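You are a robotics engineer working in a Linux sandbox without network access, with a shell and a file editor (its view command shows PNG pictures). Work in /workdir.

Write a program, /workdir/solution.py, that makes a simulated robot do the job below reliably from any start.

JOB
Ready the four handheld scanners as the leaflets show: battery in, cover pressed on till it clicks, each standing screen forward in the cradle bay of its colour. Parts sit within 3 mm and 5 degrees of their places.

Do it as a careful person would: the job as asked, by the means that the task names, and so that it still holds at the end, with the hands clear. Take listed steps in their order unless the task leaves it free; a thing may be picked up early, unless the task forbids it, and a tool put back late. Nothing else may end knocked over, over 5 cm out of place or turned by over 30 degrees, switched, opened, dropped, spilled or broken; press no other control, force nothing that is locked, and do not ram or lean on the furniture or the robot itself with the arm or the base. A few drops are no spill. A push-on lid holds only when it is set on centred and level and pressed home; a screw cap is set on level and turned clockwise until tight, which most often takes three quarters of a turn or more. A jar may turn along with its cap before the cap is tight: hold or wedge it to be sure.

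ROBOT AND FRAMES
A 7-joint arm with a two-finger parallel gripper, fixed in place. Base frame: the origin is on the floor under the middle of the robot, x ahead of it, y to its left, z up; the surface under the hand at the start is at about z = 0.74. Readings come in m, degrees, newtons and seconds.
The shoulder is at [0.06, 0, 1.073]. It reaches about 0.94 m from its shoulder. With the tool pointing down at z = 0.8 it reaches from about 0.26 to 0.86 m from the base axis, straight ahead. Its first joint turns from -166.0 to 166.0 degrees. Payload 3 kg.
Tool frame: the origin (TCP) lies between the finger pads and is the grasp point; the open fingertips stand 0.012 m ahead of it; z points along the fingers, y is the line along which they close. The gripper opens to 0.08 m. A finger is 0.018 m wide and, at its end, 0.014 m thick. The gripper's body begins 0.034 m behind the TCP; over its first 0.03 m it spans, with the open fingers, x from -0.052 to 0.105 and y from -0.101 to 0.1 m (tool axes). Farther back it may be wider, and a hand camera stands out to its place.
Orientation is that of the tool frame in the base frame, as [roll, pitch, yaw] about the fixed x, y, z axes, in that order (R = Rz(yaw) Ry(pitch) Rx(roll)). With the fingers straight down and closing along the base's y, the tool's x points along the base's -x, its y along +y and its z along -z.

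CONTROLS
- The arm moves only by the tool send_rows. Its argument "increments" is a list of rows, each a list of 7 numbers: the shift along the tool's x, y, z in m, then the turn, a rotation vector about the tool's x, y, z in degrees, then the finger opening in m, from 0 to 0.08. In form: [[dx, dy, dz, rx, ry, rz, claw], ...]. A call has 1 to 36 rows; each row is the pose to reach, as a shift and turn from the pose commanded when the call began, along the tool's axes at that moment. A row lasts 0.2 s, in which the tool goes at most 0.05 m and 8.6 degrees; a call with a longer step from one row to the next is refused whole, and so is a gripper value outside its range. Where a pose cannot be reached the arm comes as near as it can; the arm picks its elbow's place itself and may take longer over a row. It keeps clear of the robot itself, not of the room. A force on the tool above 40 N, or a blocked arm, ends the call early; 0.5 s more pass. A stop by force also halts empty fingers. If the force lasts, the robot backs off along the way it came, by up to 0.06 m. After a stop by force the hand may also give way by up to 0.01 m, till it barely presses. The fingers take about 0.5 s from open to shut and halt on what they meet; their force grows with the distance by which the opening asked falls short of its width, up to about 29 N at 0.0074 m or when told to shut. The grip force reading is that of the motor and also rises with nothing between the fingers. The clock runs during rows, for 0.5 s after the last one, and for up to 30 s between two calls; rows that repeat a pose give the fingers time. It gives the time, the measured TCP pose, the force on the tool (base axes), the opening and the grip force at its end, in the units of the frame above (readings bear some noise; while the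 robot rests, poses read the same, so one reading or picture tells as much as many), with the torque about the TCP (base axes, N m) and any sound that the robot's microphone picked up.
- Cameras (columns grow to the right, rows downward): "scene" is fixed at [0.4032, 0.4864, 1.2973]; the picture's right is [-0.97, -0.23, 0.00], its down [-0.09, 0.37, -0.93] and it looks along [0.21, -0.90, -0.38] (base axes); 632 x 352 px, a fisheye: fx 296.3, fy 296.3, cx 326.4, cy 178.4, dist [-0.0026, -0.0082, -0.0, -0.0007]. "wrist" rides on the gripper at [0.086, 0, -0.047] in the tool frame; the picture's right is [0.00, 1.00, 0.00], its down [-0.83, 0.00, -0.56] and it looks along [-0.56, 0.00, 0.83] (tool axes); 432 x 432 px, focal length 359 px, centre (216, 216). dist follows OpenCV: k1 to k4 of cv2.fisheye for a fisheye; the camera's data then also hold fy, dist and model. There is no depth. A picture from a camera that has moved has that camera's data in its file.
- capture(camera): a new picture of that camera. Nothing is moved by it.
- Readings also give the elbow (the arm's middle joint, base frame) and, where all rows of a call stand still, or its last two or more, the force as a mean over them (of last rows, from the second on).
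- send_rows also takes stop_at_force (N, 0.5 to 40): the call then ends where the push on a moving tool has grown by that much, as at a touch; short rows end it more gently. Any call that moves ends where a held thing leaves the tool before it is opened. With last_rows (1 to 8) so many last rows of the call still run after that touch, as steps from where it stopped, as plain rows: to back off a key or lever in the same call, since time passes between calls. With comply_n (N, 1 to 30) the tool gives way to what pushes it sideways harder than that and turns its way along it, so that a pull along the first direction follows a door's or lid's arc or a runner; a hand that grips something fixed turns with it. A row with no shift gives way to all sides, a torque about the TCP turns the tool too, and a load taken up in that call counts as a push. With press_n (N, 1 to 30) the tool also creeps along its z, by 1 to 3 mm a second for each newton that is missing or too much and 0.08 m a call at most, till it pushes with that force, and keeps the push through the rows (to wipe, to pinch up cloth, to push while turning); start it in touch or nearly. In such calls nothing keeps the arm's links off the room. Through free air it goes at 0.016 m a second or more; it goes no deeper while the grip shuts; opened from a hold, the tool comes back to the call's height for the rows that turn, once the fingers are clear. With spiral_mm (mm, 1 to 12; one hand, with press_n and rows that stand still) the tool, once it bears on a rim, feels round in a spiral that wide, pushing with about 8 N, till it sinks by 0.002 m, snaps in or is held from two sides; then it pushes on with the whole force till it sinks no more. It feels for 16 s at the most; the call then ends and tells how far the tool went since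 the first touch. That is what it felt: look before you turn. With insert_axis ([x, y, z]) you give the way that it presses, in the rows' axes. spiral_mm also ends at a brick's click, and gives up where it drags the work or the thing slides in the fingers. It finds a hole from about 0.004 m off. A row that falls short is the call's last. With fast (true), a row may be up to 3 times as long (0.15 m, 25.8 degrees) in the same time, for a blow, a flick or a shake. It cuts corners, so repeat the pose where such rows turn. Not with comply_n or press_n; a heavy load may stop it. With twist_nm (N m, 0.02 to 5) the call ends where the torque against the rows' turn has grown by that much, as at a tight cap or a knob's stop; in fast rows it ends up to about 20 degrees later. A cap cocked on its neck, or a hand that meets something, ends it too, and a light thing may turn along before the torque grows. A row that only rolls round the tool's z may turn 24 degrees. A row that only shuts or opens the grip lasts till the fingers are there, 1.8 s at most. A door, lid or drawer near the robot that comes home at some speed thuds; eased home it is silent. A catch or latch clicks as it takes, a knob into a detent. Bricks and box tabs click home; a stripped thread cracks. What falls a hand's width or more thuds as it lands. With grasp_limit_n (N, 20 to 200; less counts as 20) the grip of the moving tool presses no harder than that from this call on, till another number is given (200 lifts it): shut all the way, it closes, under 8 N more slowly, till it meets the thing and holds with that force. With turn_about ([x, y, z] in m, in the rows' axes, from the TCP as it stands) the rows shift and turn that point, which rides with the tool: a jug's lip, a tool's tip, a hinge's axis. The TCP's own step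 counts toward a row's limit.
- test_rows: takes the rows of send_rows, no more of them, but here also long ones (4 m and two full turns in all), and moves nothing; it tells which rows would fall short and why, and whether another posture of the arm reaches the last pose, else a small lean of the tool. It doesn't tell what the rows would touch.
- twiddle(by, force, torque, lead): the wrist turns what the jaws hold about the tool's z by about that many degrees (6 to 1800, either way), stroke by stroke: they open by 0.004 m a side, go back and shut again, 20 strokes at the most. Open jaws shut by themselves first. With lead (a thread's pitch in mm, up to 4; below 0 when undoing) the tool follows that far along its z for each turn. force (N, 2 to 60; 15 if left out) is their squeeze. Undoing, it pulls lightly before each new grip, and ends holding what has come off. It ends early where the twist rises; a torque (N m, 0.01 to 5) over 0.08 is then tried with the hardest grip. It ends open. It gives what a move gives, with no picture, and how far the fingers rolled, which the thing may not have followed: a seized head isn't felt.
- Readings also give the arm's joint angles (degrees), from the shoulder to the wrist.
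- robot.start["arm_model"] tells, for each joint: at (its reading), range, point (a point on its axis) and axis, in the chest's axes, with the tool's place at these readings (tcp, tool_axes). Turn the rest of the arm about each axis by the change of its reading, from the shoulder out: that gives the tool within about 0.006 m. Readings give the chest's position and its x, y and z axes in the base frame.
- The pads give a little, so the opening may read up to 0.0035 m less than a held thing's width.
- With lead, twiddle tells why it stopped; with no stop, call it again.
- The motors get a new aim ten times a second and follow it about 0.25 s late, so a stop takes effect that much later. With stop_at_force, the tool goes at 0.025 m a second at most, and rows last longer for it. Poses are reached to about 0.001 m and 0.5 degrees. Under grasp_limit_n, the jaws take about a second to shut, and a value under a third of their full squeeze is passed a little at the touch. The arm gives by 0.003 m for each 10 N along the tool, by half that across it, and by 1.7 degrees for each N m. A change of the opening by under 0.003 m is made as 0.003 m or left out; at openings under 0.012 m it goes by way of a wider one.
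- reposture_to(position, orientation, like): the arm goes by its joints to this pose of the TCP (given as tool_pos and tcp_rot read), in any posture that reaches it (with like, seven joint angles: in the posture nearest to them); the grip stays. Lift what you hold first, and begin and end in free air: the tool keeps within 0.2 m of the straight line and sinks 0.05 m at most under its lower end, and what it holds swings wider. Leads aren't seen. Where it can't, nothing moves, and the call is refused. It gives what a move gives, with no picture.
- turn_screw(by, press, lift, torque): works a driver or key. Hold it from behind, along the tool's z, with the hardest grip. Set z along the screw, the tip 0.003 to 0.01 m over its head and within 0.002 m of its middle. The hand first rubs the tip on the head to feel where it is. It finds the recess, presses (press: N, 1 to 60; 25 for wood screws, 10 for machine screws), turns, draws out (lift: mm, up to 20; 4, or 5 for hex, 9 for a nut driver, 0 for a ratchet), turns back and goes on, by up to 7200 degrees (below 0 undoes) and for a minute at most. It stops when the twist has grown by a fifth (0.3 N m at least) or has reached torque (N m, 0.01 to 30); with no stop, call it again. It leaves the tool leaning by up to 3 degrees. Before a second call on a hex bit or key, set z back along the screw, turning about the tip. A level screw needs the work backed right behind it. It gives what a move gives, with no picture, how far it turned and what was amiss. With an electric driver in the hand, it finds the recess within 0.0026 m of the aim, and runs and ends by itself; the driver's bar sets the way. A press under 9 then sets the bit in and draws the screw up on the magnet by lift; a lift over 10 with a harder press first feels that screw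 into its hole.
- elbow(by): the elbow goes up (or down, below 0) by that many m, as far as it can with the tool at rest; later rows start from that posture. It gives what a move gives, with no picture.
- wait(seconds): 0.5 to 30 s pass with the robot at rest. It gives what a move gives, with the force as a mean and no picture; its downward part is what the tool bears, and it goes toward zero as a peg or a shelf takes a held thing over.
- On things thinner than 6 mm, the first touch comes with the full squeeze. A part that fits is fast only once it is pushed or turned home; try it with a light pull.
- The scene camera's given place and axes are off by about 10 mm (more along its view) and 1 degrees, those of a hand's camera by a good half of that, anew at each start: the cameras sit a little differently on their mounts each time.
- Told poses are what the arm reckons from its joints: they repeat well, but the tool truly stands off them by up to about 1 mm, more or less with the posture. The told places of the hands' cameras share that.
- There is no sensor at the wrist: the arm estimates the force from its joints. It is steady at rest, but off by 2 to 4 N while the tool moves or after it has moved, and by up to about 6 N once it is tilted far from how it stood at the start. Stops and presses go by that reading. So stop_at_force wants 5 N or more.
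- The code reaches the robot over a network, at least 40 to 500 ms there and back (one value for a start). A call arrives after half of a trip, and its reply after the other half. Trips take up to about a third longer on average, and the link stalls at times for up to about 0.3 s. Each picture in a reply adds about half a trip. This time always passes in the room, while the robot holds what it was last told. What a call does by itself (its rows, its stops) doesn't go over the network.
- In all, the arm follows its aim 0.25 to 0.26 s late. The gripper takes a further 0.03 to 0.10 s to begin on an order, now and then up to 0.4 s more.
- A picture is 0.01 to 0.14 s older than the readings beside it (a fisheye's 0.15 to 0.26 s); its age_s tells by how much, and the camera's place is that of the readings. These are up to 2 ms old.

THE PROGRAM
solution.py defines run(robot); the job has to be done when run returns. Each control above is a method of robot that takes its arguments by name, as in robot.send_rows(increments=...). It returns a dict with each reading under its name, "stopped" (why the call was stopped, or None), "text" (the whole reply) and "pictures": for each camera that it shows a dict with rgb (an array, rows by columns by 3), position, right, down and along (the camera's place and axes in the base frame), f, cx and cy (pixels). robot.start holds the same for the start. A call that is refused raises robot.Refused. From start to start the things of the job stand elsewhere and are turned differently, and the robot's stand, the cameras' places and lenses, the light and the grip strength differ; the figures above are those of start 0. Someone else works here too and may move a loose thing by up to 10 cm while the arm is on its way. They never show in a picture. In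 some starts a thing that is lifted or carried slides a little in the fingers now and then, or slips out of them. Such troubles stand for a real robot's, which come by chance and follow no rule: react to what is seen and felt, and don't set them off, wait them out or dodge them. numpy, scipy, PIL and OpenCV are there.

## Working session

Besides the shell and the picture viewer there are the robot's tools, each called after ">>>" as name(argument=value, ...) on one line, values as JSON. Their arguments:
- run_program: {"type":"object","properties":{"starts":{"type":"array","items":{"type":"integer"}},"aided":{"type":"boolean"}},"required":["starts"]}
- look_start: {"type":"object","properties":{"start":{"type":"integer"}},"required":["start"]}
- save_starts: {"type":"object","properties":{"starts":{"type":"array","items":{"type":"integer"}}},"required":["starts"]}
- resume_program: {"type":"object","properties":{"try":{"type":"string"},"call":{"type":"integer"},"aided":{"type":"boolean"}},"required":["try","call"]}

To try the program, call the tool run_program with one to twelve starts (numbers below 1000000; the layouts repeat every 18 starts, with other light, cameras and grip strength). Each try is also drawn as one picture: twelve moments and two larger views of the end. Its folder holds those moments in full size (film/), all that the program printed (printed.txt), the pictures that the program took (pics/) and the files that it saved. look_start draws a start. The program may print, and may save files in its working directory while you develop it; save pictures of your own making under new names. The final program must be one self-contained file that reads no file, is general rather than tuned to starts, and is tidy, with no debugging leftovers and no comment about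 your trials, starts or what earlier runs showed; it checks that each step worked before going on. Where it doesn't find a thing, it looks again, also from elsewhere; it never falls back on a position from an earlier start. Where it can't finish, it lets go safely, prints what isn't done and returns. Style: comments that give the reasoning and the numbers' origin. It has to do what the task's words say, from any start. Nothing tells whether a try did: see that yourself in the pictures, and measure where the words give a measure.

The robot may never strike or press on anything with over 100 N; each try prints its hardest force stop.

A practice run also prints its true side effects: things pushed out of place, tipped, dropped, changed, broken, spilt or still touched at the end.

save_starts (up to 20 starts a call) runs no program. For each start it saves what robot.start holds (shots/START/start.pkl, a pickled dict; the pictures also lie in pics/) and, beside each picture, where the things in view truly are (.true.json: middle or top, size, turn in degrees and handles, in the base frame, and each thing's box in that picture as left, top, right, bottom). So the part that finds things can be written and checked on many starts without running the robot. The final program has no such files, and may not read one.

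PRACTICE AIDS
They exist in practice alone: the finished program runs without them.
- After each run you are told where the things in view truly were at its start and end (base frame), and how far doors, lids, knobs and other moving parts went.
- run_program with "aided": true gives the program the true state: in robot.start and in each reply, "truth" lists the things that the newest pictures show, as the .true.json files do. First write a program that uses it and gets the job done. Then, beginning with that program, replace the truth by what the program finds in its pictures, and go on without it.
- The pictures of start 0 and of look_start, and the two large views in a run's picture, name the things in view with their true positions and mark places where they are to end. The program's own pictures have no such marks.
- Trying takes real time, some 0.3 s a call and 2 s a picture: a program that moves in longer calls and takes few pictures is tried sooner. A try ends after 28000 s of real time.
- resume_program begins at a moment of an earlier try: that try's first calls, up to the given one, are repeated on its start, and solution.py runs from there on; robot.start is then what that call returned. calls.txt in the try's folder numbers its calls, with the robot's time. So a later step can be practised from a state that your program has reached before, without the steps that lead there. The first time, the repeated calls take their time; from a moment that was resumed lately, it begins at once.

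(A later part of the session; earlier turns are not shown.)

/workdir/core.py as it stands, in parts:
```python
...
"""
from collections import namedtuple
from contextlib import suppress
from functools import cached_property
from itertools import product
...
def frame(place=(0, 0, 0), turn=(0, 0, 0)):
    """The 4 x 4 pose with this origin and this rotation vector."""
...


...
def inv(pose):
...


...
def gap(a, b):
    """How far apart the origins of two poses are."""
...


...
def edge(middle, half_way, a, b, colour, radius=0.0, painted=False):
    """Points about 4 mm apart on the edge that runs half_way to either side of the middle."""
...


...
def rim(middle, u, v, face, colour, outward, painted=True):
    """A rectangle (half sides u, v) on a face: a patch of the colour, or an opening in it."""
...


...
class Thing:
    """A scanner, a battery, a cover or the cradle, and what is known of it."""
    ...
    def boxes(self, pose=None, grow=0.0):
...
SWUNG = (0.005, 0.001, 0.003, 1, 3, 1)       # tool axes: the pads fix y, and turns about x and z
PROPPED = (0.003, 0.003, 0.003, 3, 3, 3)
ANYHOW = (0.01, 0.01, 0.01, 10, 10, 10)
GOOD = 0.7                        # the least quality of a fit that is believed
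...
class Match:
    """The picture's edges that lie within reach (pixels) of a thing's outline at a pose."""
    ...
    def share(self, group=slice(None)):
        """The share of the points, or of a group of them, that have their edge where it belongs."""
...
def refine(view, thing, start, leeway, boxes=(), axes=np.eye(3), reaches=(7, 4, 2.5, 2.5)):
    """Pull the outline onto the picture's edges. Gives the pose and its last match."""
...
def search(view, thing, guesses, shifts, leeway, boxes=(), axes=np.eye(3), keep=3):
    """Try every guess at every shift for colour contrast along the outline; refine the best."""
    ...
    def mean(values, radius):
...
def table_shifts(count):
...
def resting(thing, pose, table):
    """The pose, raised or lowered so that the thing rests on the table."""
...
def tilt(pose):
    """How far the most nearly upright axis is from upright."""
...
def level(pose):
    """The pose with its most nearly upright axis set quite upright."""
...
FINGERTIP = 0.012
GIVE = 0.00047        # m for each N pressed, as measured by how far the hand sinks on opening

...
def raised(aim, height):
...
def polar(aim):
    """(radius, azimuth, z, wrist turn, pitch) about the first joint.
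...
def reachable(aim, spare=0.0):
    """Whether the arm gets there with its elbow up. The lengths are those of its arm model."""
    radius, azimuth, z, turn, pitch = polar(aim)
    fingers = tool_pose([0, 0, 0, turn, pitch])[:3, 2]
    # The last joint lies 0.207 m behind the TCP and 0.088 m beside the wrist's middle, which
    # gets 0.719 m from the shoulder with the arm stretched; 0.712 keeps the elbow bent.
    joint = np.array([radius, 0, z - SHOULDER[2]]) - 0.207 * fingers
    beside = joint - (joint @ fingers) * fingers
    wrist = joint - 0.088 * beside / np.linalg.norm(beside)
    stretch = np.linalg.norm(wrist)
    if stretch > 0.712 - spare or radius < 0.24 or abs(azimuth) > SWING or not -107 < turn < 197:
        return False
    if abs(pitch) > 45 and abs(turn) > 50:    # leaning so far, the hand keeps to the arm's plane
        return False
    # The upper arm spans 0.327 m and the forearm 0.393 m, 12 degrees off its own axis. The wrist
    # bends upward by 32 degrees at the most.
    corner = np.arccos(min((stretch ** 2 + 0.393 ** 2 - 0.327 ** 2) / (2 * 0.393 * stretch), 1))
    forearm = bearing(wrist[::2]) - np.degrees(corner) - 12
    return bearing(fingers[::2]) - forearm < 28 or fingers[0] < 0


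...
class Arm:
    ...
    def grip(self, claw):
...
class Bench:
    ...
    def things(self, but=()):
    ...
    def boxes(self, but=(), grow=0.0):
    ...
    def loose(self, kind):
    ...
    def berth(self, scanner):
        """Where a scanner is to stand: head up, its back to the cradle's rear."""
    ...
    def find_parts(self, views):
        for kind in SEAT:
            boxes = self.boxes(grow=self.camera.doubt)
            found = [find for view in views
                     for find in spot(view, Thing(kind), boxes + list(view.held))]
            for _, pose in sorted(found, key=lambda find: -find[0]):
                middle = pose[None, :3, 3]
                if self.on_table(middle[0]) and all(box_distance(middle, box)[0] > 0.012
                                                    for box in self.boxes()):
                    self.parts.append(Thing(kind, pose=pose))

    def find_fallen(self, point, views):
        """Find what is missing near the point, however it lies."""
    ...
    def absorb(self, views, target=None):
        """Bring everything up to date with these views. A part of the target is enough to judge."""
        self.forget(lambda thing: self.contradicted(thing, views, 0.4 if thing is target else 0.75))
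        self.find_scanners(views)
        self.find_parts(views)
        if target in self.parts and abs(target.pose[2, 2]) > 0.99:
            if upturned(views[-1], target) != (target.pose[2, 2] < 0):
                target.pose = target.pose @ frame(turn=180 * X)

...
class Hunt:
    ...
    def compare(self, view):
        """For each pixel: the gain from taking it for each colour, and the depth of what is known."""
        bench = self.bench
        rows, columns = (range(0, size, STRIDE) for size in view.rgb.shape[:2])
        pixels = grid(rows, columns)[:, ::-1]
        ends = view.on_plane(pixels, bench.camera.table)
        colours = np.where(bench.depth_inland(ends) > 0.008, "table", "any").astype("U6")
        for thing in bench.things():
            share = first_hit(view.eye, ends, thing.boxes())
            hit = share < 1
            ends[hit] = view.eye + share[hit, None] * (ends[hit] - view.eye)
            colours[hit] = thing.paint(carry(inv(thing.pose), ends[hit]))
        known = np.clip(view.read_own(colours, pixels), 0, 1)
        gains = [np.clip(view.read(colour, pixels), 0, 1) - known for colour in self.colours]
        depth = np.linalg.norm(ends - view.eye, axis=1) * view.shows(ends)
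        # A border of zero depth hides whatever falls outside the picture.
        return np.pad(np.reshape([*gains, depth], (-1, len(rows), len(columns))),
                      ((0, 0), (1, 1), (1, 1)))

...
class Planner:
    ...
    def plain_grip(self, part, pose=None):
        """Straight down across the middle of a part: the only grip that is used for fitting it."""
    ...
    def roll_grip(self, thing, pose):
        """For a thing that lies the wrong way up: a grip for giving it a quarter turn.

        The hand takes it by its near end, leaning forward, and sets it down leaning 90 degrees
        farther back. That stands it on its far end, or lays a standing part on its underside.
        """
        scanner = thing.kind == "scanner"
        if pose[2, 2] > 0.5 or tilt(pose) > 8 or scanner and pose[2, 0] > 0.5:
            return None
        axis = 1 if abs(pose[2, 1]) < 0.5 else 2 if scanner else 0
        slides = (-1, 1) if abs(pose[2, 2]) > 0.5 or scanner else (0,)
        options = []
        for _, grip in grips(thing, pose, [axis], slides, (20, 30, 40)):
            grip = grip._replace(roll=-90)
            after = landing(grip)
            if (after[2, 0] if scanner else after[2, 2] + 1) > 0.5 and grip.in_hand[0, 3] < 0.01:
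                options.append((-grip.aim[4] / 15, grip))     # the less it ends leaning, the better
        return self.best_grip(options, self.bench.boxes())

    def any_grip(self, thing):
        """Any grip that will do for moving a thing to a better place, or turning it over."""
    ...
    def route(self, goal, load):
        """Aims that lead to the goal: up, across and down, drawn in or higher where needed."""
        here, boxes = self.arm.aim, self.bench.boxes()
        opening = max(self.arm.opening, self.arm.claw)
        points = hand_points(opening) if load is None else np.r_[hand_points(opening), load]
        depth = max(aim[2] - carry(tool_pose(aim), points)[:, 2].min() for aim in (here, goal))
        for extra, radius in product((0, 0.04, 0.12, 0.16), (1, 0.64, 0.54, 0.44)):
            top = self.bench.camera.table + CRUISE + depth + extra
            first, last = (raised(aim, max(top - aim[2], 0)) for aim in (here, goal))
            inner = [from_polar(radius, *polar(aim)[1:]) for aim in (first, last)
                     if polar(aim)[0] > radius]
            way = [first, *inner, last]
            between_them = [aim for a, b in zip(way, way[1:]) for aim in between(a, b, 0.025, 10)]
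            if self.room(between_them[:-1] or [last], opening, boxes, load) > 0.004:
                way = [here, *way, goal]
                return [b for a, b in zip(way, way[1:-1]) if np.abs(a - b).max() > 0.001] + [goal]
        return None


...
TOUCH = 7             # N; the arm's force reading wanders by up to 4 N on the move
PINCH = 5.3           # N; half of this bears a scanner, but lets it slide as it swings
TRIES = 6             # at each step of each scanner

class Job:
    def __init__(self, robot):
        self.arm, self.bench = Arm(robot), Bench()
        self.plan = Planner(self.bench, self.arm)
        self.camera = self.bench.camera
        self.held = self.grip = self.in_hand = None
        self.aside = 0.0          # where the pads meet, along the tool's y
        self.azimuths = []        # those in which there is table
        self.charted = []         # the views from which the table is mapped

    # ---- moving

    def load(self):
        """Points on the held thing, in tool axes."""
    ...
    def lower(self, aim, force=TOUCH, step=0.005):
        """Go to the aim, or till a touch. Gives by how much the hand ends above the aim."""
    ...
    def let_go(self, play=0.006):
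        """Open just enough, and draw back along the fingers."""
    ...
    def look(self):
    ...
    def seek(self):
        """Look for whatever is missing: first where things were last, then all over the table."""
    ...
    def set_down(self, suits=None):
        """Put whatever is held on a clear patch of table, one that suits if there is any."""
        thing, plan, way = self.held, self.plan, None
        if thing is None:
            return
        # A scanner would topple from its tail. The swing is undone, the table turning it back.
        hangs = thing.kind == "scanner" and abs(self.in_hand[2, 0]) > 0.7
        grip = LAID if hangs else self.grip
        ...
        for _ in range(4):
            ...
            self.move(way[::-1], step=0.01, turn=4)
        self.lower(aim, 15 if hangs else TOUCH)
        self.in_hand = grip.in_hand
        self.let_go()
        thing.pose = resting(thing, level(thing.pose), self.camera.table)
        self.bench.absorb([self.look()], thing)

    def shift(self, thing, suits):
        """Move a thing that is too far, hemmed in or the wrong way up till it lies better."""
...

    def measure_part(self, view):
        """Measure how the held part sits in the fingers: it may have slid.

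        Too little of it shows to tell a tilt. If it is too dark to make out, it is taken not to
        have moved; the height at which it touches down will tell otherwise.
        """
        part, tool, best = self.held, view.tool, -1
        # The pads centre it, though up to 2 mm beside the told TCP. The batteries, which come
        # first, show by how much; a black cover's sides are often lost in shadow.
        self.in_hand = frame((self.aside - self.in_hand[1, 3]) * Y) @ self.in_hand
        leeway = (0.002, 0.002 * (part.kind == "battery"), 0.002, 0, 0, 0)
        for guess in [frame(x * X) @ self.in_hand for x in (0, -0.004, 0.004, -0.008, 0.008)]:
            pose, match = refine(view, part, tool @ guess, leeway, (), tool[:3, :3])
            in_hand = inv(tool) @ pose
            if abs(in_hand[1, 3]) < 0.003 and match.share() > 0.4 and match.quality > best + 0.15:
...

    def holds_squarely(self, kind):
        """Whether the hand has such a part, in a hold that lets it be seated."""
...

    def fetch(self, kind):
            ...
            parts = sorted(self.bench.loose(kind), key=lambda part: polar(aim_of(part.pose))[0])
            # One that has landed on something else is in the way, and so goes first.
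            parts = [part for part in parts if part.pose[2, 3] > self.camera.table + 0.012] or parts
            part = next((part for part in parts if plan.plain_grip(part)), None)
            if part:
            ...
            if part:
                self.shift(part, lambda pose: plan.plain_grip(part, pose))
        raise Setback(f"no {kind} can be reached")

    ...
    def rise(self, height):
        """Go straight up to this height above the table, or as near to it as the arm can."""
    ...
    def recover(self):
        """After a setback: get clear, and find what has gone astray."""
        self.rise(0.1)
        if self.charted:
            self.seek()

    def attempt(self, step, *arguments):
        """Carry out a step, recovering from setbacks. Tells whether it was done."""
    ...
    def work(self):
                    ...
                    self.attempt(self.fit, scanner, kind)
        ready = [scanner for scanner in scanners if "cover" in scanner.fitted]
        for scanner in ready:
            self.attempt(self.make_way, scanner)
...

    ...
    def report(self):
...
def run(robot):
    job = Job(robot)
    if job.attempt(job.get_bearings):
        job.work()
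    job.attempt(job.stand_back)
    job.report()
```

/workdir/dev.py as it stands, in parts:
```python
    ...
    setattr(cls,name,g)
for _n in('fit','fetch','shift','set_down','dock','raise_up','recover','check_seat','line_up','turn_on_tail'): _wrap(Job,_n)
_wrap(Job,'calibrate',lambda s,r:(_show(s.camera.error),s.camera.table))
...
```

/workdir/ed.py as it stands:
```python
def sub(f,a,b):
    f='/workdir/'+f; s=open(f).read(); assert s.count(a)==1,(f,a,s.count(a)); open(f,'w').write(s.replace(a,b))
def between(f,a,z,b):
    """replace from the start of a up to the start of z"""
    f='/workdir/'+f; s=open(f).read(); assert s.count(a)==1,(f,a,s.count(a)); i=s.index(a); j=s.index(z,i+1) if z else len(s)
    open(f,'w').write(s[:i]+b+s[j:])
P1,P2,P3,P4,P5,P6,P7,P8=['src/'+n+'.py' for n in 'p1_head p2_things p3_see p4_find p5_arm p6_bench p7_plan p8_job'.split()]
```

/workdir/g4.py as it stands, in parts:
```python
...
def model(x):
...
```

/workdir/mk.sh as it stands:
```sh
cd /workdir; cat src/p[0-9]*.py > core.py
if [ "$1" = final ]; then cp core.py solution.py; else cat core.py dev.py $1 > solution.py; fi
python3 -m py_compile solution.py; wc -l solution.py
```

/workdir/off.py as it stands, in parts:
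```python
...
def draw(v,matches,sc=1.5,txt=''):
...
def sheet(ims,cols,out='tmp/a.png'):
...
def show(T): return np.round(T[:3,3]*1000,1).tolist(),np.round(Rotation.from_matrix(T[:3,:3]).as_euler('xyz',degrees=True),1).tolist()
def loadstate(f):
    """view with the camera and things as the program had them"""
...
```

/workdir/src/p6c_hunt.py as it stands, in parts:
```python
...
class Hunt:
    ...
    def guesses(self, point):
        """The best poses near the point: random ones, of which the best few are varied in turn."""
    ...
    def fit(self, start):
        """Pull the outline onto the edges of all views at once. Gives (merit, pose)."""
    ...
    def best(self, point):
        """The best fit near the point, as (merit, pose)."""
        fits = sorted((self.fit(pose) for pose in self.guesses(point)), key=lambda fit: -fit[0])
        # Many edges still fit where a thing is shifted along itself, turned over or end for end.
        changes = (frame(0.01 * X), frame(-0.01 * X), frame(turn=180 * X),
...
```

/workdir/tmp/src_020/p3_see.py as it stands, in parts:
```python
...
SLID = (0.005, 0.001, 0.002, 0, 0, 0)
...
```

```bash
cd /workdir && cat > tmp/inh5.py <<'E'
import pickle,numpy as np
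rows=pickle.load(open('tmp/inh4.pkl','rb'))
def pick(F,n,gate,margin,pen=0,least=0.4):
    best=-1; out=np.zeros(3); ok=False
    for f in F[:n]:
        q=f[3]-pen*np.linalg.norm(f[:3]*[1,1,0.5 if f[2]>0 else 2])
        if abs(f[1])<gate and f[4]>least and q>best+margin: out,best,ok=f[:3],q,True
    return out,ok
for kind in ('battery','cover'):
    R=[r for r in rows if r[1]==kind]; A=[r for r in R if r[2] is not None]; print(kind,len(R),len(A))
    for name,a in dict(first=(1,3,.15),five=(5,3,.15),five15=(5,1.5,.15),eight=(8,3,.15),pen=(8,3,0.0,0.03),pen2=(8,3,0.0,0.05),pen3=(6,3,0.0,0.04,0.6),first6=(1,3,0,0,0.6)).items():
        E=np.array([pick(r[3],*a)[0]-r[2] for r in A]); O=np.array([pick(r[3],*a)[0] for r in R]); ok=np.mean([pick(r[3],*a)[1] for r in R])
        print('  %-7s ok %.2f rms'%(name,ok),np.round(np.sqrt((E**2).mean(0)),2),'max',np.round(np.abs(E).max(0),1),'all: |x|>3',(np.abs(O[:,0])>3).sum(),'z<-2',(O[:,2]<-2).sum(),'z>2',(O[:,2]>2).sum())
    T=np.array([r[2] for r in A]); print('  truth rms',np.round(np.sqrt((T**2).mean(0)),2),'max',np.round(np.abs(T).max(0),1))
    for r in A:
        if np.abs(r[2]).max()>2.6: print('    ',r[0][5:],np.round(r[2],1),np.round(pick(r[3],8,3,0,0.03)[0],1))
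E
python3 tmp/inh5.py
```

```text
battery 194 136
  first   ok 1.00 rms [0.86 0.76 0.88] max [1.9 2.  2.3] all: |x|>3 0 z<-2 0 z>2 14
  five    ok 1.00 rms [1.   0.78 1.  ] max [3.1 2.  3.9] all: |x|>3 2 z<-2 0 z>2 22
  five15  ok 0.97 rms [1.   0.78 1.  ] max [3.1 2.  3.9] all: |x|>3 2 z<-2 0 z>2 24
  eight   ok 1.00 rms [1.01 0.79 1.02] max [3.1 2.  3.9] all: |x|>3 2 z<-2 0 z>2 24
  pen     ok 1.00 rms [1.12 0.84 1.11] max [3.1 2.  3.9] all: |x|>3 2 z<-2 0 z>2 41
  pen2    ok 1.00 rms [1.02 0.82 0.99] max [3.1 2.  2.7] all: |x|>3 1 z<-2 0 z>2 34
  pen3    ok 1.00 rms [1.03 0.83 1.04] max [3.1 2.  3.9] all: |x|>3 1 z<-2 0 z>2 33
  first6  ok 1.00 rms [0.86 0.76 0.88] max [1.9 2.  2.3] all: |x|>3 0 z<-2 0 z>2 14
  truth rms [0.76 0.42 1.53] max [2.  1.2 5.7]
     017_start2/v016.pkl [1.1 0.7 3.3] [2.1 0.6 1.6]
     017_start7/v018.pkl [ 1.3 -0.1  4.6] [1.8 0.6 2.5]
     018_start1/v035.pkl [0.1 0.3 5.7] [ 1.3 -0.5  5.3]
     019_start13/v018.pkl [-0.3 -0.5  5.2] [ 0.5 -0.3  4.9]
     019_start13/v019.pkl [-0.1  0.4  5.5] [0.5 0.1 4.9]
     021_start2/v024.pkl [ 0.1 -0.4  2.7] [ 1.2 -0.4  0.5]
     021_start4/v053.pkl [-0.6  0.5  3.4] [ 0.7 -0.3  4.1]
     021_start4/v054.pkl [-0.7  0.1  4.2] [ 0.5 -0.2  3.8]
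     021_start5/v028.pkl [-0.4  0.1  3. ] [-0.2 -0.8  3.2]
cover 183 130
  first   ok 1.00 rms [0.93 0.78 1.08] max [1.9 1.9 2.9] all: |x|>3 2 z<-2 2 z>2 4
  five    ok 1.00 rms [0.93 0.78 1.06] max [1.9 1.9 2.9] all: |x|>3 2 z<-2 2 z>2 4
  five15  ok 0.97 rms [0.92 0.77 1.11] max [1.9 1.9 3.8] all: |x|>3 5 z<-2 5 z>2 4
  eight   ok 1.00 rms [0.93 0.78 1.06] max [1.9 1.9 2.9] all: |x|>3 1 z<-2 1 z>2 4
  pen     ok 1.00 rms [0.91 0.77 1.  ] max [2.  1.9 2.2] all: |x|>3 0 z<-2 0 z>2 2
  pen2    ok 1.00 rms [0.91 0.77 1.  ] max [2.  1.9 2.2] all: |x|>3 0 z<-2 0 z>2 2
  pen3    ok 1.00 rms [0.92 0.78 1.03] max [2.  1.9 2.8] all: |x|>3 0 z<-2 1 z>2 2
  first6  ok 0.99 rms [0.93 0.78 1.08] max [1.9 1.9 2.9] all: |x|>3 2 z<-2 2 z>2 3
  truth rms [0.76 0.42 1.28] max [2.  1.2 4.3]
     018_start1/v059.pkl [-0.7  0.1  4.3] [ 0.9 -0.7  3.9]
     021_start1/v056.pkl [-1.   0.7  2.7] [ 0.5 -0.5  2. ]
```

```bash
cd /workdir && cat > tmp/inh6.py <<'E'
import pickle,numpy as np
rows=pickle.load(open('tmp/inh4.pkl','rb'))
def pick(F,idx,margin,zmin=-2):
    best=-1; out=np.zeros(3); ok=False
    for f in F[idx]:
        if np.hypot(*f[:2])<4 and f[2]>zmin and f[4]>0.4 and f[3]>best+margin: out,best,ok=f[:3],f[3],True
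    return out,ok
for kind in ('battery','cover'):
    R=[r for r in rows if r[1]==kind]; A=[r for r in R if r[2] is not None]; print(kind,len(R),len(A))
    for name,a in dict(first=([0],.15),two=([0,5],.15),two0=([0,5],.05)).items():
        E=np.array([pick(r[3],*a)[0]-r[2] for r in A]); O=np.array([pick(r[3],*a)[0] for r in R]); ok=np.mean([pick(r[3],*a)[1] for r in R])
        print('  %-7s ok %.2f rms'%(name,ok),np.round(np.sqrt((E**2).mean(0)),2),'max',np.round(np.abs(E).max(0),1),'all: |x|>3',(np.abs(O[:,0])>3).sum(),'z<-2',(O[:,2]<-2).sum(),'z>2',(O[:,2]>2).sum())
    for r in R:
        o=pick(r[3],[0],0)
        if not o[1] or abs(o[0][0])>2.5 or o[0][2]>2.5: print('    ',r[0][5:],r[2] is not None and np.round(r[2],1),np.round(r[3][0],1),np.round(r[3][5],1))
E
python3 tmp/inh6.py
```

```text
battery 194 136
  first   ok 1.00 rms [0.86 0.76 0.88] max [1.9 2.  2.3] all: |x|>3 0 z<-2 0 z>2 14
  two     ok 1.00 rms [0.86 0.76 0.88] max [1.9 2.  2.3] all: |x|>3 0 z<-2 0 z>2 15
  two0    ok 1.00 rms [0.86 0.76 0.88] max [1.9 2.  2.3] all: |x|>3 0 z<-2 0 z>2 15
     018_start1/v035.pkl [0.1 0.3 5.7] [ 1.3 -0.5  5.3  0.9  1. ] [ 1.3 -0.5  5.3  0.9  1. ]
     019_start13/v018.pkl [-0.3 -0.5  5.2] [ 0.5 -0.3  5.   0.7  0.8] [ 0.4 -0.3  5.   0.7  0.8]
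     019_start13/v019.pkl [-0.1  0.4  5.5] [0.6 0.1 4.9 0.7 0.8] [0.5 0.1 4.9 0.7 0.8]
     020_start37/v028.pkl False [-0.7  1.4  5.9  0.8  0.9] [-0.8  1.4  5.9  0.8  0.9]
     020_start39/v027.pkl False [ 0.6 -0.8  4.6  0.8  0.9] [ 0.6 -0.8  4.6  0.8  0.9]
     020_start39/v028.pkl False [ 0.1 -1.   4.8  0.8  0.9] [ 0.1 -1.   4.8  0.8  0.9]
     020_start40/v029.pkl False [-0.2 -0.3  4.6  0.7  0.8] [-0.3 -0.3  4.6  0.7  0.8]
     020_start40/v030.pkl False [-0.6 -0.5  4.3  0.7  0.8] [-0.7 -0.5  4.4  0.7  0.8]
     020_start40/v034.pkl False [1.1 0.3 4.7 0.7 0.8] [1.  0.3 4.8 0.7 0.8]
     020_start40/v035.pkl False [0.8 0.  4.9 0.7 0.8] [0.8 0.  5.  0.7 0.8]
     021_start4/v053.pkl [-0.6  0.5  3.4] [ 0.8 -0.3  4.   0.8  0.9] [ 0.7 -0.3  4.1  0.8  0.9]
     021_start4/v054.pkl [-0.7  0.1  4.2] [ 0.6 -0.2  3.6  0.7  0.8] [ 0.5 -0.2  3.8  0.8  0.9]
     021_start5/v028.pkl [-0.4  0.1  3. ] [-0.2 -0.8  3.2  0.7  0.9] [-0.3 -0.8  3.2  0.7  0.9]
cover 183 130
  first   ok 0.99 rms [0.92 0.78 1.05] max [1.9 1.9 2.4] all: |x|>3 1 z<-2 0 z>2 4
  two     ok 0.99 rms [0.92 0.77 1.03] max [1.9 1.9 2.1] all: |x|>3 1 z<-2 0 z>2 4
  two0    ok 0.99 rms [0.92 0.77 1.03] max [1.9 1.9 2.1] all: |x|>3 1 z<-2 0 z>2 4
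     018_start1/v059.pkl [-0.7  0.1  4.3] [ 0.9 -0.7  3.9  0.9  0.9] [ 0.8 -0.7  4.   0.9  0.9]
     018_start11/v037.pkl [0.1 0.5 0.6] [ 1.4 -0.2 -2.3  0.5  0.7] [ 1.4 -0.2 -2.2  0.5  0.7]
     020_start41/v047.pkl False [-3.4 -0.6  4.6  0.4  0.8] [-1.1  0.7  2.3  0.4  0.8]
     020_start44/v062.pkl False [ 3.3 -0.4 -3.1  0.5  0.8] [-0.5  1.4  1.2  0.8  0.8]
```

```bash
cd /workdir && f(){ python3 seg.py runs/021_start$1 "$2" $3 | grep -v 'fit in_berth' | cut -c1-150; echo; }; f 1 'fingers met' -9; f 2 'cover is not where' -26; f 4 'not where it was put' -22; f 6 'did not get' -10
```

```text
REACH_FOR battery
SET_DOWN
c39 send 19  [474,99.6,842.4] F [1.1,0.8,0.5] o 0.0801 0.1 q [-15,8,26,151,-10,22,-81]
LOOK v017 c40
c41 send 2  [473.5,100.3,842.4] F [0.5,0.6,0.3] o 0.0522 0 q [-15,8,26,152,-10,22,-81]
c42 send 18 {saf: 7} [474,100,769.2] F [-0.9,0.4,0.9] o 0.0522 0.1 q [-6,22,14,148,-27,12,-69] ["stopped in row 17: touch"]
c43 send 2  [473.4,99.1,770.8] F [1,-0.3,-0.8] o 0.0522 0.1 q [-6,22,14,148,-26,12,-69]
c44 send 3 {saf: 7} [473.4,100.4,769] F [0.4,0.5,1] o 0.0518 0 q [-6,22,14,148,-27,12,-68] ["stopped in row 2: touch"]
-> lower [0,0.2,6.7] [-0.07,-0.1]
!! SETBACK the fingers met something beside the battery

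-> seek
FIT white scanner cover
SET_DOWN
SHIFT cover
REACH_FOR cover
SET_DOWN
c205 send 17  [560,388.4,833.4] F [0,-1.5,1.7] o 0.0801 0 q [23,35,12,108,20,40,-107]
LOOK v057 c206
fit contradicted white scanner q 0.79 seen 1.00 d ([7.3,-4.8,-1.8],[0,0,0.5]) (T,white han,[-3.8,6.7,-0.1],54,0)
c207 send 6  [539.5,421.1,836.5] F [1.5,-1,0.7] o 0.0801 0 q [42,34,0,107,0,39,-83]
LOOK v058 c208
c209 send 2  [533.1,429.7,835.6] F [-0.1,0,-0.1] o 0.0598 0 q [42,34,0,107,0,39,-82]
c210 send 17 {saf: 7} [533.4,430.1,756.2] F [0.9,-0.3,0.5] o 0.0598 0.1 q [42,44,1,104,0,32,-82]
-> lower [0.4,0.3,-0.1] [0.18,0.1]
-> reach_for ([0.639,42.261,0.756,81.759,0],(0.06),(0.046))
c211 send 2  [533.4,430,756.1] F [0.3,0.2,0.7] o 0.0455 43.8 q [42,44,0,104,0,32,-82]
c212 send 4  [533.9,429.7,814.6] F [-0.8,0.2,-1.9] o 0.0455 43.5 q [42,36,0,106,0,37,-82]
SET_DOWN
c213 send 9  [461.4,361.8,814] F [0.2,-0.1,0.6] o 0.0455 43.8 q [50,25,-7,129,6,27,-49]
LOOK v059 c214
c215 send 13 {saf: 7} [461.4,361.5,756.1] F [1,1,1.5] o 0.0455 43.6 q [49,33,-6,127,10,21,-52]
-> lower [0.1,0.2,-0.2] [-0.1,0.1]
c216 send 2  [461.3,361.4,756] F [1,0.6,0] o 0.0584 0.1 q [49,33,-6,127,10,21,-52]
c217 send 4  [460.8,361,835.8] F [0.9,-1.4,-0.4] o 0.0584 0.1 q [51,22,-8,129,6,29,-49]
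LOOK v060 c218
fit contradicted cover q 0.24 seen 1.00 d ([0.4,2,-0.1],[0,0,-0.3]) (T,black bat,[7.3,-1,2.2],-3,0)
!! SETBACK the cover is not where it was put

SET_DOWN
c312 send 24  [553.9,447.1,963.9] F [-0.4,0.7,-1.4] o 0.08 0 q [52,27,-12,97,6,57,-8]
c313 send 6  [544.9,442,956.2] F [-0.4,1.3,-1.4] o 0.08 0 q [55,26,-14,101,8,54,12]
LOOK v084 c314
fit contradicted yellow scanner q 0.81 seen 1.00 d ([0.5,-0.8,0.2],[0.2,-0,0]) (T,yellow ha,[0.2,-1,0.5],115,90)
c315 send 2  [544.8,443.3,956.1] F [-0.2,1.5,-0.8] o 0.07 0 q [55,26,-14,100,8,54,13]
c316 send 17 {saf: 7} [544.8,443.3,876] F [-0.9,2.5,0.4] o 0.07 0.1 q [54,33,-12,102,10,46,12]
-> lower [-0.4,0.3,-0.3] [-0.18,-0.1]
-> reach_for ([0.657,42.4,0.876,-17.219,0],(0.0694),(0.0554))
c317 send 2  [544.7,443.5,876] F [-0.7,2.6,0] o 0.056 28.6 q [54,33,-12,102,9,46,12]
c318 send 4  [544.2,443.5,934.3] F [-1.7,0.7,-3.2] o 0.056 28.4 q [54,28,-13,101,8,52,13]
SET_DOWN
c319 send 10  [513.2,407.5,904.1] F [-0.8,2,-2.3] o 0.056 29.1 q [41,22,2,137,3,-17,-2]
LOOK v085 c320
c321 send 24  [430.8,334.2,811.4] F [-0.5,1.8,1.4] o 0.056 28.5 q [43,21,0,146,4,-3,-3]
c322 send 5  [424.6,328.1,784.4] F [-1.3,2.2,0.3] o 0.056 28.7 q [45,24,-2,142,7,6,-5]
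c323 send 7 {saf: 15} [423,326.2,757.5] F [-1.1,1.9,-0.5] o 0.056 28.4 q [46,28,-3,137,6,14,-4]
-> lower [0.3,-0.3,0.3] [-0.1,0.5]
c324 send 2  [422.8,326.6,756.5] F [-1.2,1.6,-0.8] o 0.068 0 q [46,28,-3,137,6,15,-4]
c325 send 4  [423,325.8,836.3] F [-0.9,1.5,-1.3] o 0.068 0 q [48,15,-5,140,3,25,-2]
LOOK v086 c326
fit contradicted yellow scanner q 0.38 seen 1.00 d ([-5.9,0.4,-0.3],[0,-0,-0.2]) (T,yellow ha,[-3.5,-4.4,-0.1],132,0)
!! SETBACK the yellow scanner is not where it was put

REACH_FOR battery
SET_DOWN
c107 send 24  [595.2,344.2,836.4] F [0,0.6,-1.5] o 0.0799 0.1 q [36,34,-4,108,3,39,-25]
LOOK v034 c108
c109 send 2  [594.8,344.3,835.8] F [1.1,0.9,-0.9] o 0.052 0.1 q [36,34,-4,108,3,38,-25]
c110 send 17 {saf: 7} [594.5,344.3,756.1] F [0.3,0.9,0.4] o 0.052 0 q [36,43,-4,105,5,32,-26]
-> lower [0,0.2,0.2] [0.01,0.1]
-> reach_for ([0.636,32.772,0.756,23.114,0],(0.052),(0.038))
c111 send 2  [594.5,344.3,756.2] F [0.2,1,0.4] o 0 23.6 q [36,43,-4,105,5,32,-26]
c112 send 2  [594.5,344.3,756.2] F [0.3,1,0.4] o 0.0517 0 q [36,43,-4,105,5,32,-26]
!! SETBACK the fingers did not get the battery
```

```bash
cd /workdir && python3 seg.py runs/021_start6 'INJECT drop battery' 16 | cut -c1-150; python3 - <<'E'
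from off import *
ims=[]
for r,n in ((2,57),(2,58),(2,60),(4,86),(6,31),(6,34)):
    v,b=loadstate('runs/021_start%d/v%03d.pkl'%(r,n))
    ms=[Match(v,t,t.pose,2.5) for t in b.parts+b.scanners if not t.lost]
    ims.append(draw(v,ms,1))
    if r!=4: print(r,n,[(show(t.pose)) for t in b.parts if t.kind==('battery' if r==6 else 'cover')], [(t['centre'],t.get('yaw'),t.get('tilt')) for t in v.truth if ('blue' if r==6 else 'cover') in t['name']])
sheet(ims,3)
E
```

```text
!! INJECT drop battery 6 of 15
c93 send 6  [594.6,344,820.4] F [-1.5,0.9,-1.5] o 0.0371 33.2 q [26,36,7,107,-6,38,-20]
c94 send 2  [594.9,344,820.5] F [-1,0.5,-0.3] o 0.0442 0.1 q [26,36,7,107,-6,38,-20]
c95 send 2  [594.8,344,820.4] F [-1.1,0.6,-0.3] o 0 26 q [26,36,7,107,-6,38,-20]
!! SETBACK the battery slipped out of the fingers
RECOVER
c96 send 3  [594.8,344.2,840.1] F [0.7,0.6,0.2] o 0 26 q [26,33,7,108,-6,40,-20]
c97 send 9  [595,344.8,981.5] F [0.6,0.7,-1.4] o 0 25.6 q [25,20,9,105,-4,55,-22]
c98 send 18  [534.9,398.1,1024.1] F [1.6,0.7,-0.2] o 0 25.6 q [36,15,2,105,9,61,76]
LOOK v030 c99
c100 send 14  [527,301,1025] F [0.7,2,-0.5] o 0 25.3 q [28,8,5,113,-1,66,1]
LOOK v031 c101
c102 send 14  [619.1,267.7,1025.1] F [1,0.5,-1.1] o 0 25.5 q [24,16,4,105,-11,62,-75]
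LOOK v032 c103
c104 send 17  [669.2,375.3,1024.9] F [1.4,-0.7,1.3] o 0 25.9 q [15,29,20,88,-13,57,-163]
LOOK v033 c105
2 57 [([533.1, 428.9, 748.3], [180.0, -0.0, -56.0])] [([0.328, 0.383, 0.77], -169.0, 0), ([0.235, 0.564, 0.77], 145.0, 0), ([0.534, 0.431, 0.746], 34.0, 0), ([0.451, 0.227, 0.77], 93.0, 0)]
2 58 [([533.5, 429.6, 748.3], [-0.0, -0.0, -56.0])] [([0.328, 0.383, 0.77], -169.0, 0), ([0.235, 0.564, 0.77], 145.0, 0), ([0.534, 0.431, 0.746], 34.0, 0), ([0.451, 0.227, 0.77], 93.0, 0)]
2 60 [([461.4, 361.5, 748.3], [0.0, 0.0, -93.1])] [([0.328, 0.383, 0.77], -169.0, 0), ([0.235, 0.564, 0.77], 145.0, 0), ([0.456, 0.362, 0.746], -3.0, 0), ([0.451, 0.227, 0.77], 93.0, 0)]
6 31 [] [([0.62, 0.067, 0.764], 90.0, 0), ([0.461, 0.287, 0.764], 95.0, 0), ([0.608, -0.024, 0.764], -105.0, 0), ([0.595, 0.345, 0.748], 145.0, 0)]
6 34 [([595.1, 344.3, 748.9], [180.0, 0.0, 55.9])] [([0.62, 0.067, 0.764], 90.0, 0), ([0.461, 0.287, 0.764], 95.0, 0), ([0.608, -0.024, 0.764], -105.0, 0), ([0.595, 0.345, 0.748], 145.0, 0)]
```

View /workdir/tmp/a.png

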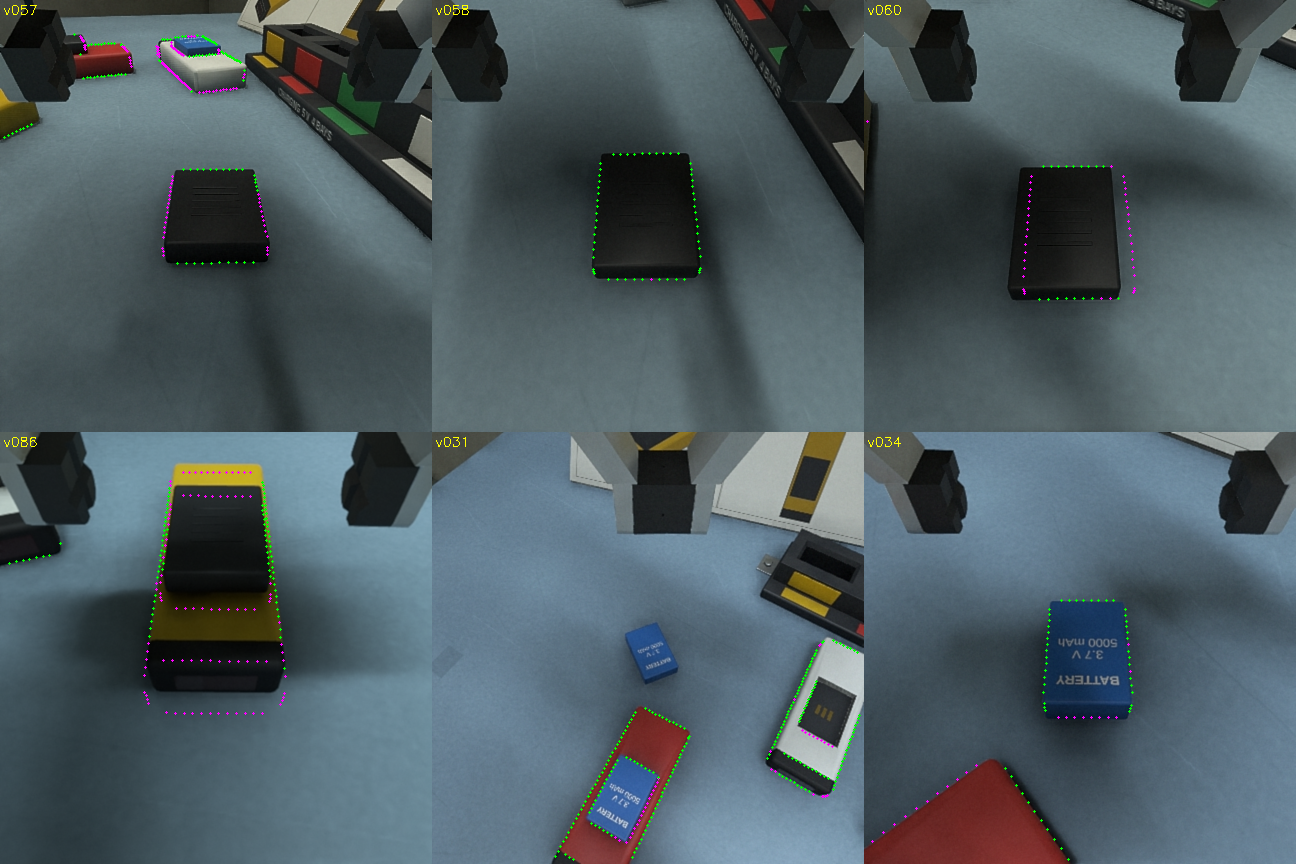

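```bash
cd /workdir && cat > tmp/e.py <<'E'
from ed import *
PH='src/p6c_hunt.py'
# in-hand measure
between(P8,'    def measure_part(self, view):','    def holds_squarely','''    def measure_part(self, view):
        """Measure how the held part sits in the fingers: it may have slid.

        Too little of it shows to tell a tilt. If it is too dark to make out, it is taken not to
        have moved; the height at which it touches down will tell otherwise.
        """
        part, tool = self.held, view.tool
        pose, match = refine(view, part, tool @ self.in_hand, SLID, (), tool[:3, :3])
        # Its weight only draws it outward, so a fit that has it farther in has caught a wrong edge.
        if match.share() > 0.4 and (inv(tool) @ pose - self.grip.in_hand)[2, 3] > -0.002:
            self.in_hand = inv(tool) @ pose
        view.held = part.boxes(tool @ self.in_hand, 0.002)

''')
sub(P8,"        self.aside = 0.0          # where the pads meet, along the tool's y\n","")
sub(P3,"PROPPED = ","SLID = (0.002, 0.002, 0.002, 0, 0, 0)\nPROPPED = ")
# face check only from steep views
sub(P6,'''        if target in self.parts and abs(target.pose[2, 2]) > 0.99:
''','''        # With the hand leaning, a cover's hollow glints and is no darker than its rim.
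        if target in self.parts and abs(target.pose[2, 2] * views[-1].tool[2, 2]) > 0.99:
''')
sub(P6,'''                    self.parts.append(Thing(kind, pose=pose))

    def absorb''','''                    # Its outline does not tell which face is up; a close look will.
                    pose = pose @ frame(turn=180 * X * (pose[2, 2] < 0))
                    self.parts.append(Thing(kind, pose=pose))

    def absorb''')
sub(PH,'''        fits = sorted((self.fit(pose) for pose in self.guesses(point)), key=lambda fit: -fit[0])
''','''        guesses = self.guesses(point)
        if self.model.kind == "scanner":      # it may stand askew in its bay, which has no floor here
            guesses.append(self.bench.berth(self.model))
        fits = sorted((self.fit(pose) for pose in guesses), key=lambda fit: -fit[0])
''')
# rolls keep to the arm's plane; routes straighten a steep lean before the wrist turns
sub(P5,'''GIVE = 0.00047 ''','''STEEP, IN_PLANE = 45, 50   # a hand that leans steeply keeps this near to the arm's own plane
GIVE = 0.00047 ''')
sub(P5,'''    if abs(pitch) > 45 and abs(turn) > 50:    # leaning so far, the hand keeps to the arm's plane
''','''    if abs(pitch) > STEEP and abs(turn) > IN_PLANE:
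''')
sub(P7,'''            if (after[2, 0] if scanner else after[2, 2] + 1) > 0.5 and grip.in_hand[0, 3] < 0.01:
''','''            righted = after[2, 0] > 0.5 if scanner else after[2, 2] > -0.5
            if righted and grip.in_hand[0, 3] < 0.01 and abs(polar(grip.aim)[3]) < IN_PLANE:
''')
sub(P7,'''            way = [first, *inner, last]
''','''            way = [first, *inner, last]
            if abs(first[4]) > STEEP > abs(last[4]):      # upright first, then turn the wrist
                way[1:-1] = [np.r_[aim[:4], 0] for aim in way[:-1]]
''')
# set down on the table itself, and find it again if it has skidded
sub(P8,'''        self.lower(aim, 15 if hangs else TOUCH)
        self.in_hand = grip.in_hand
        self.let_go()
        thing.pose = resting(thing, level(thing.pose), self.camera.table)
        self.bench.absorb([self.look()], thing)
''','''        self.lower(raised(aim, -0.002), 15 if hangs else TOUCH)
        self.in_hand = grip.in_hand
        self.let_go()
        # It may have skidded by a centimetre, which is too far for the outline to be pulled.
        view, put = self.look(), resting(thing, level(thing.pose), self.camera.table)
        pose, match = search(view, thing, [put], table_shifts(3), self.camera.lying,
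                             self.bench.boxes([thing]))
        thing.pose = pose if match and match.quality > GOOD else put
        self.bench.absorb([view], thing)
''')
# perched parts are cleared off as part of the recovery
sub(P8,'''            # One that has landed on something else is in the way, and so goes first.
            parts = [part for part in parts if part.pose[2, 3] > self.camera.table + 0.012] or parts
''','')
sub(P8,'''        """After a setback: get clear, and find what has gone astray."""
        self.rise(0.1)
        if self.charted:
            self.seek()
''','''        """After a setback: get clear, find what has gone astray, and take it off other things."""
        self.rise(0.1)
        if self.charted:
            self.seek()
        for part in self.bench.parts:
            flat = resting(part, level(part.pose), self.camera.table)
            if not part.held and (gap(flat, part.pose) > 0.004 or tilt(part.pose) > 3):
                self.shift(part, lambda pose: self.plan.plain_grip(part, pose))
''')
E
python3 tmp/e.py && sh mk.sh
```

```text
2030 solution.py
```

```bash
cd /workdir && cat > tmp/e.py <<'E'
from ed import *
sub(P8,'''        for part in self.bench.parts:
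            flat = resting(part, level(part.pose), self.camera.table)
            if not part.held and (gap(flat, part.pose) > 0.004 or tilt(part.pose) > 3):
                self.shift(part, lambda pose: self.plan.plain_grip(part, pose))
''','''        for part in self.bench.loose("battery") + self.bench.loose("cover"):
            flat = resting(part, level(part.pose), self.camera.table)
            if (gap(flat, part.pose) > 0.004 or tilt(part.pose) > 3) and self.plan.any_grip(part):
                self.shift(part, partial(self.plan.plain_grip, part))
''')
sub(P8,'''self.shift(part, lambda pose: plan.plain_grip(part, pose))''','''self.shift(part, partial(plan.plain_grip, part))''')
sub(P1,"import cached_property","import cached_property, partial")
sub(P1,"import namedtuple","import Counter, namedtuple")
sub(P8,"TRIES = 6 ","TRIES = 8 ")
sub(P8,'''        self.charted = []         # the views from which the table is mapped
''','''        self.charted = []         # the views from which the table is mapped
        self.searches = Counter()     # since each loss
''')
sub(P8,'''        bench = self.bench
        for name, place in bench.traces[:-4:-1]:
''','''        bench = self.bench
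        self.searches[len(bench.traces)] += 1
        if self.searches[len(bench.traces)] > 3:      # by then it is not on the table
            return
        for name, place in bench.traces[:-4:-1]:
''')
sub(P8,'''        ready = [scanner for scanner in scanners if "cover" in scanner.fitted]
''','''        ready = [each for each in scanners if "cover" in each.fitted and not each.docked]
''')
sub(P8,'''    if job.attempt(job.get_bearings):
        job.work()
    job.attempt(job.stand_back)
    job.report()
''','''    if job.attempt(job.get_bearings):
        for _ in range(2):        # what failed at first may work once the table is emptier
            job.work()
            job.attempt(job.stand_back)
            if all(scanner.docked for scanner in job.bench.scanners):
                break
    else:
        job.attempt(job.stand_back)
    job.report()
''')
E
python3 tmp/e.py && sed -i "s/'turn_on_tail'): _wrap/'turn_on_tail','inspect'): _wrap/" dev.py && sh mk.sh inj.py
```

```text
2057 solution.py
```

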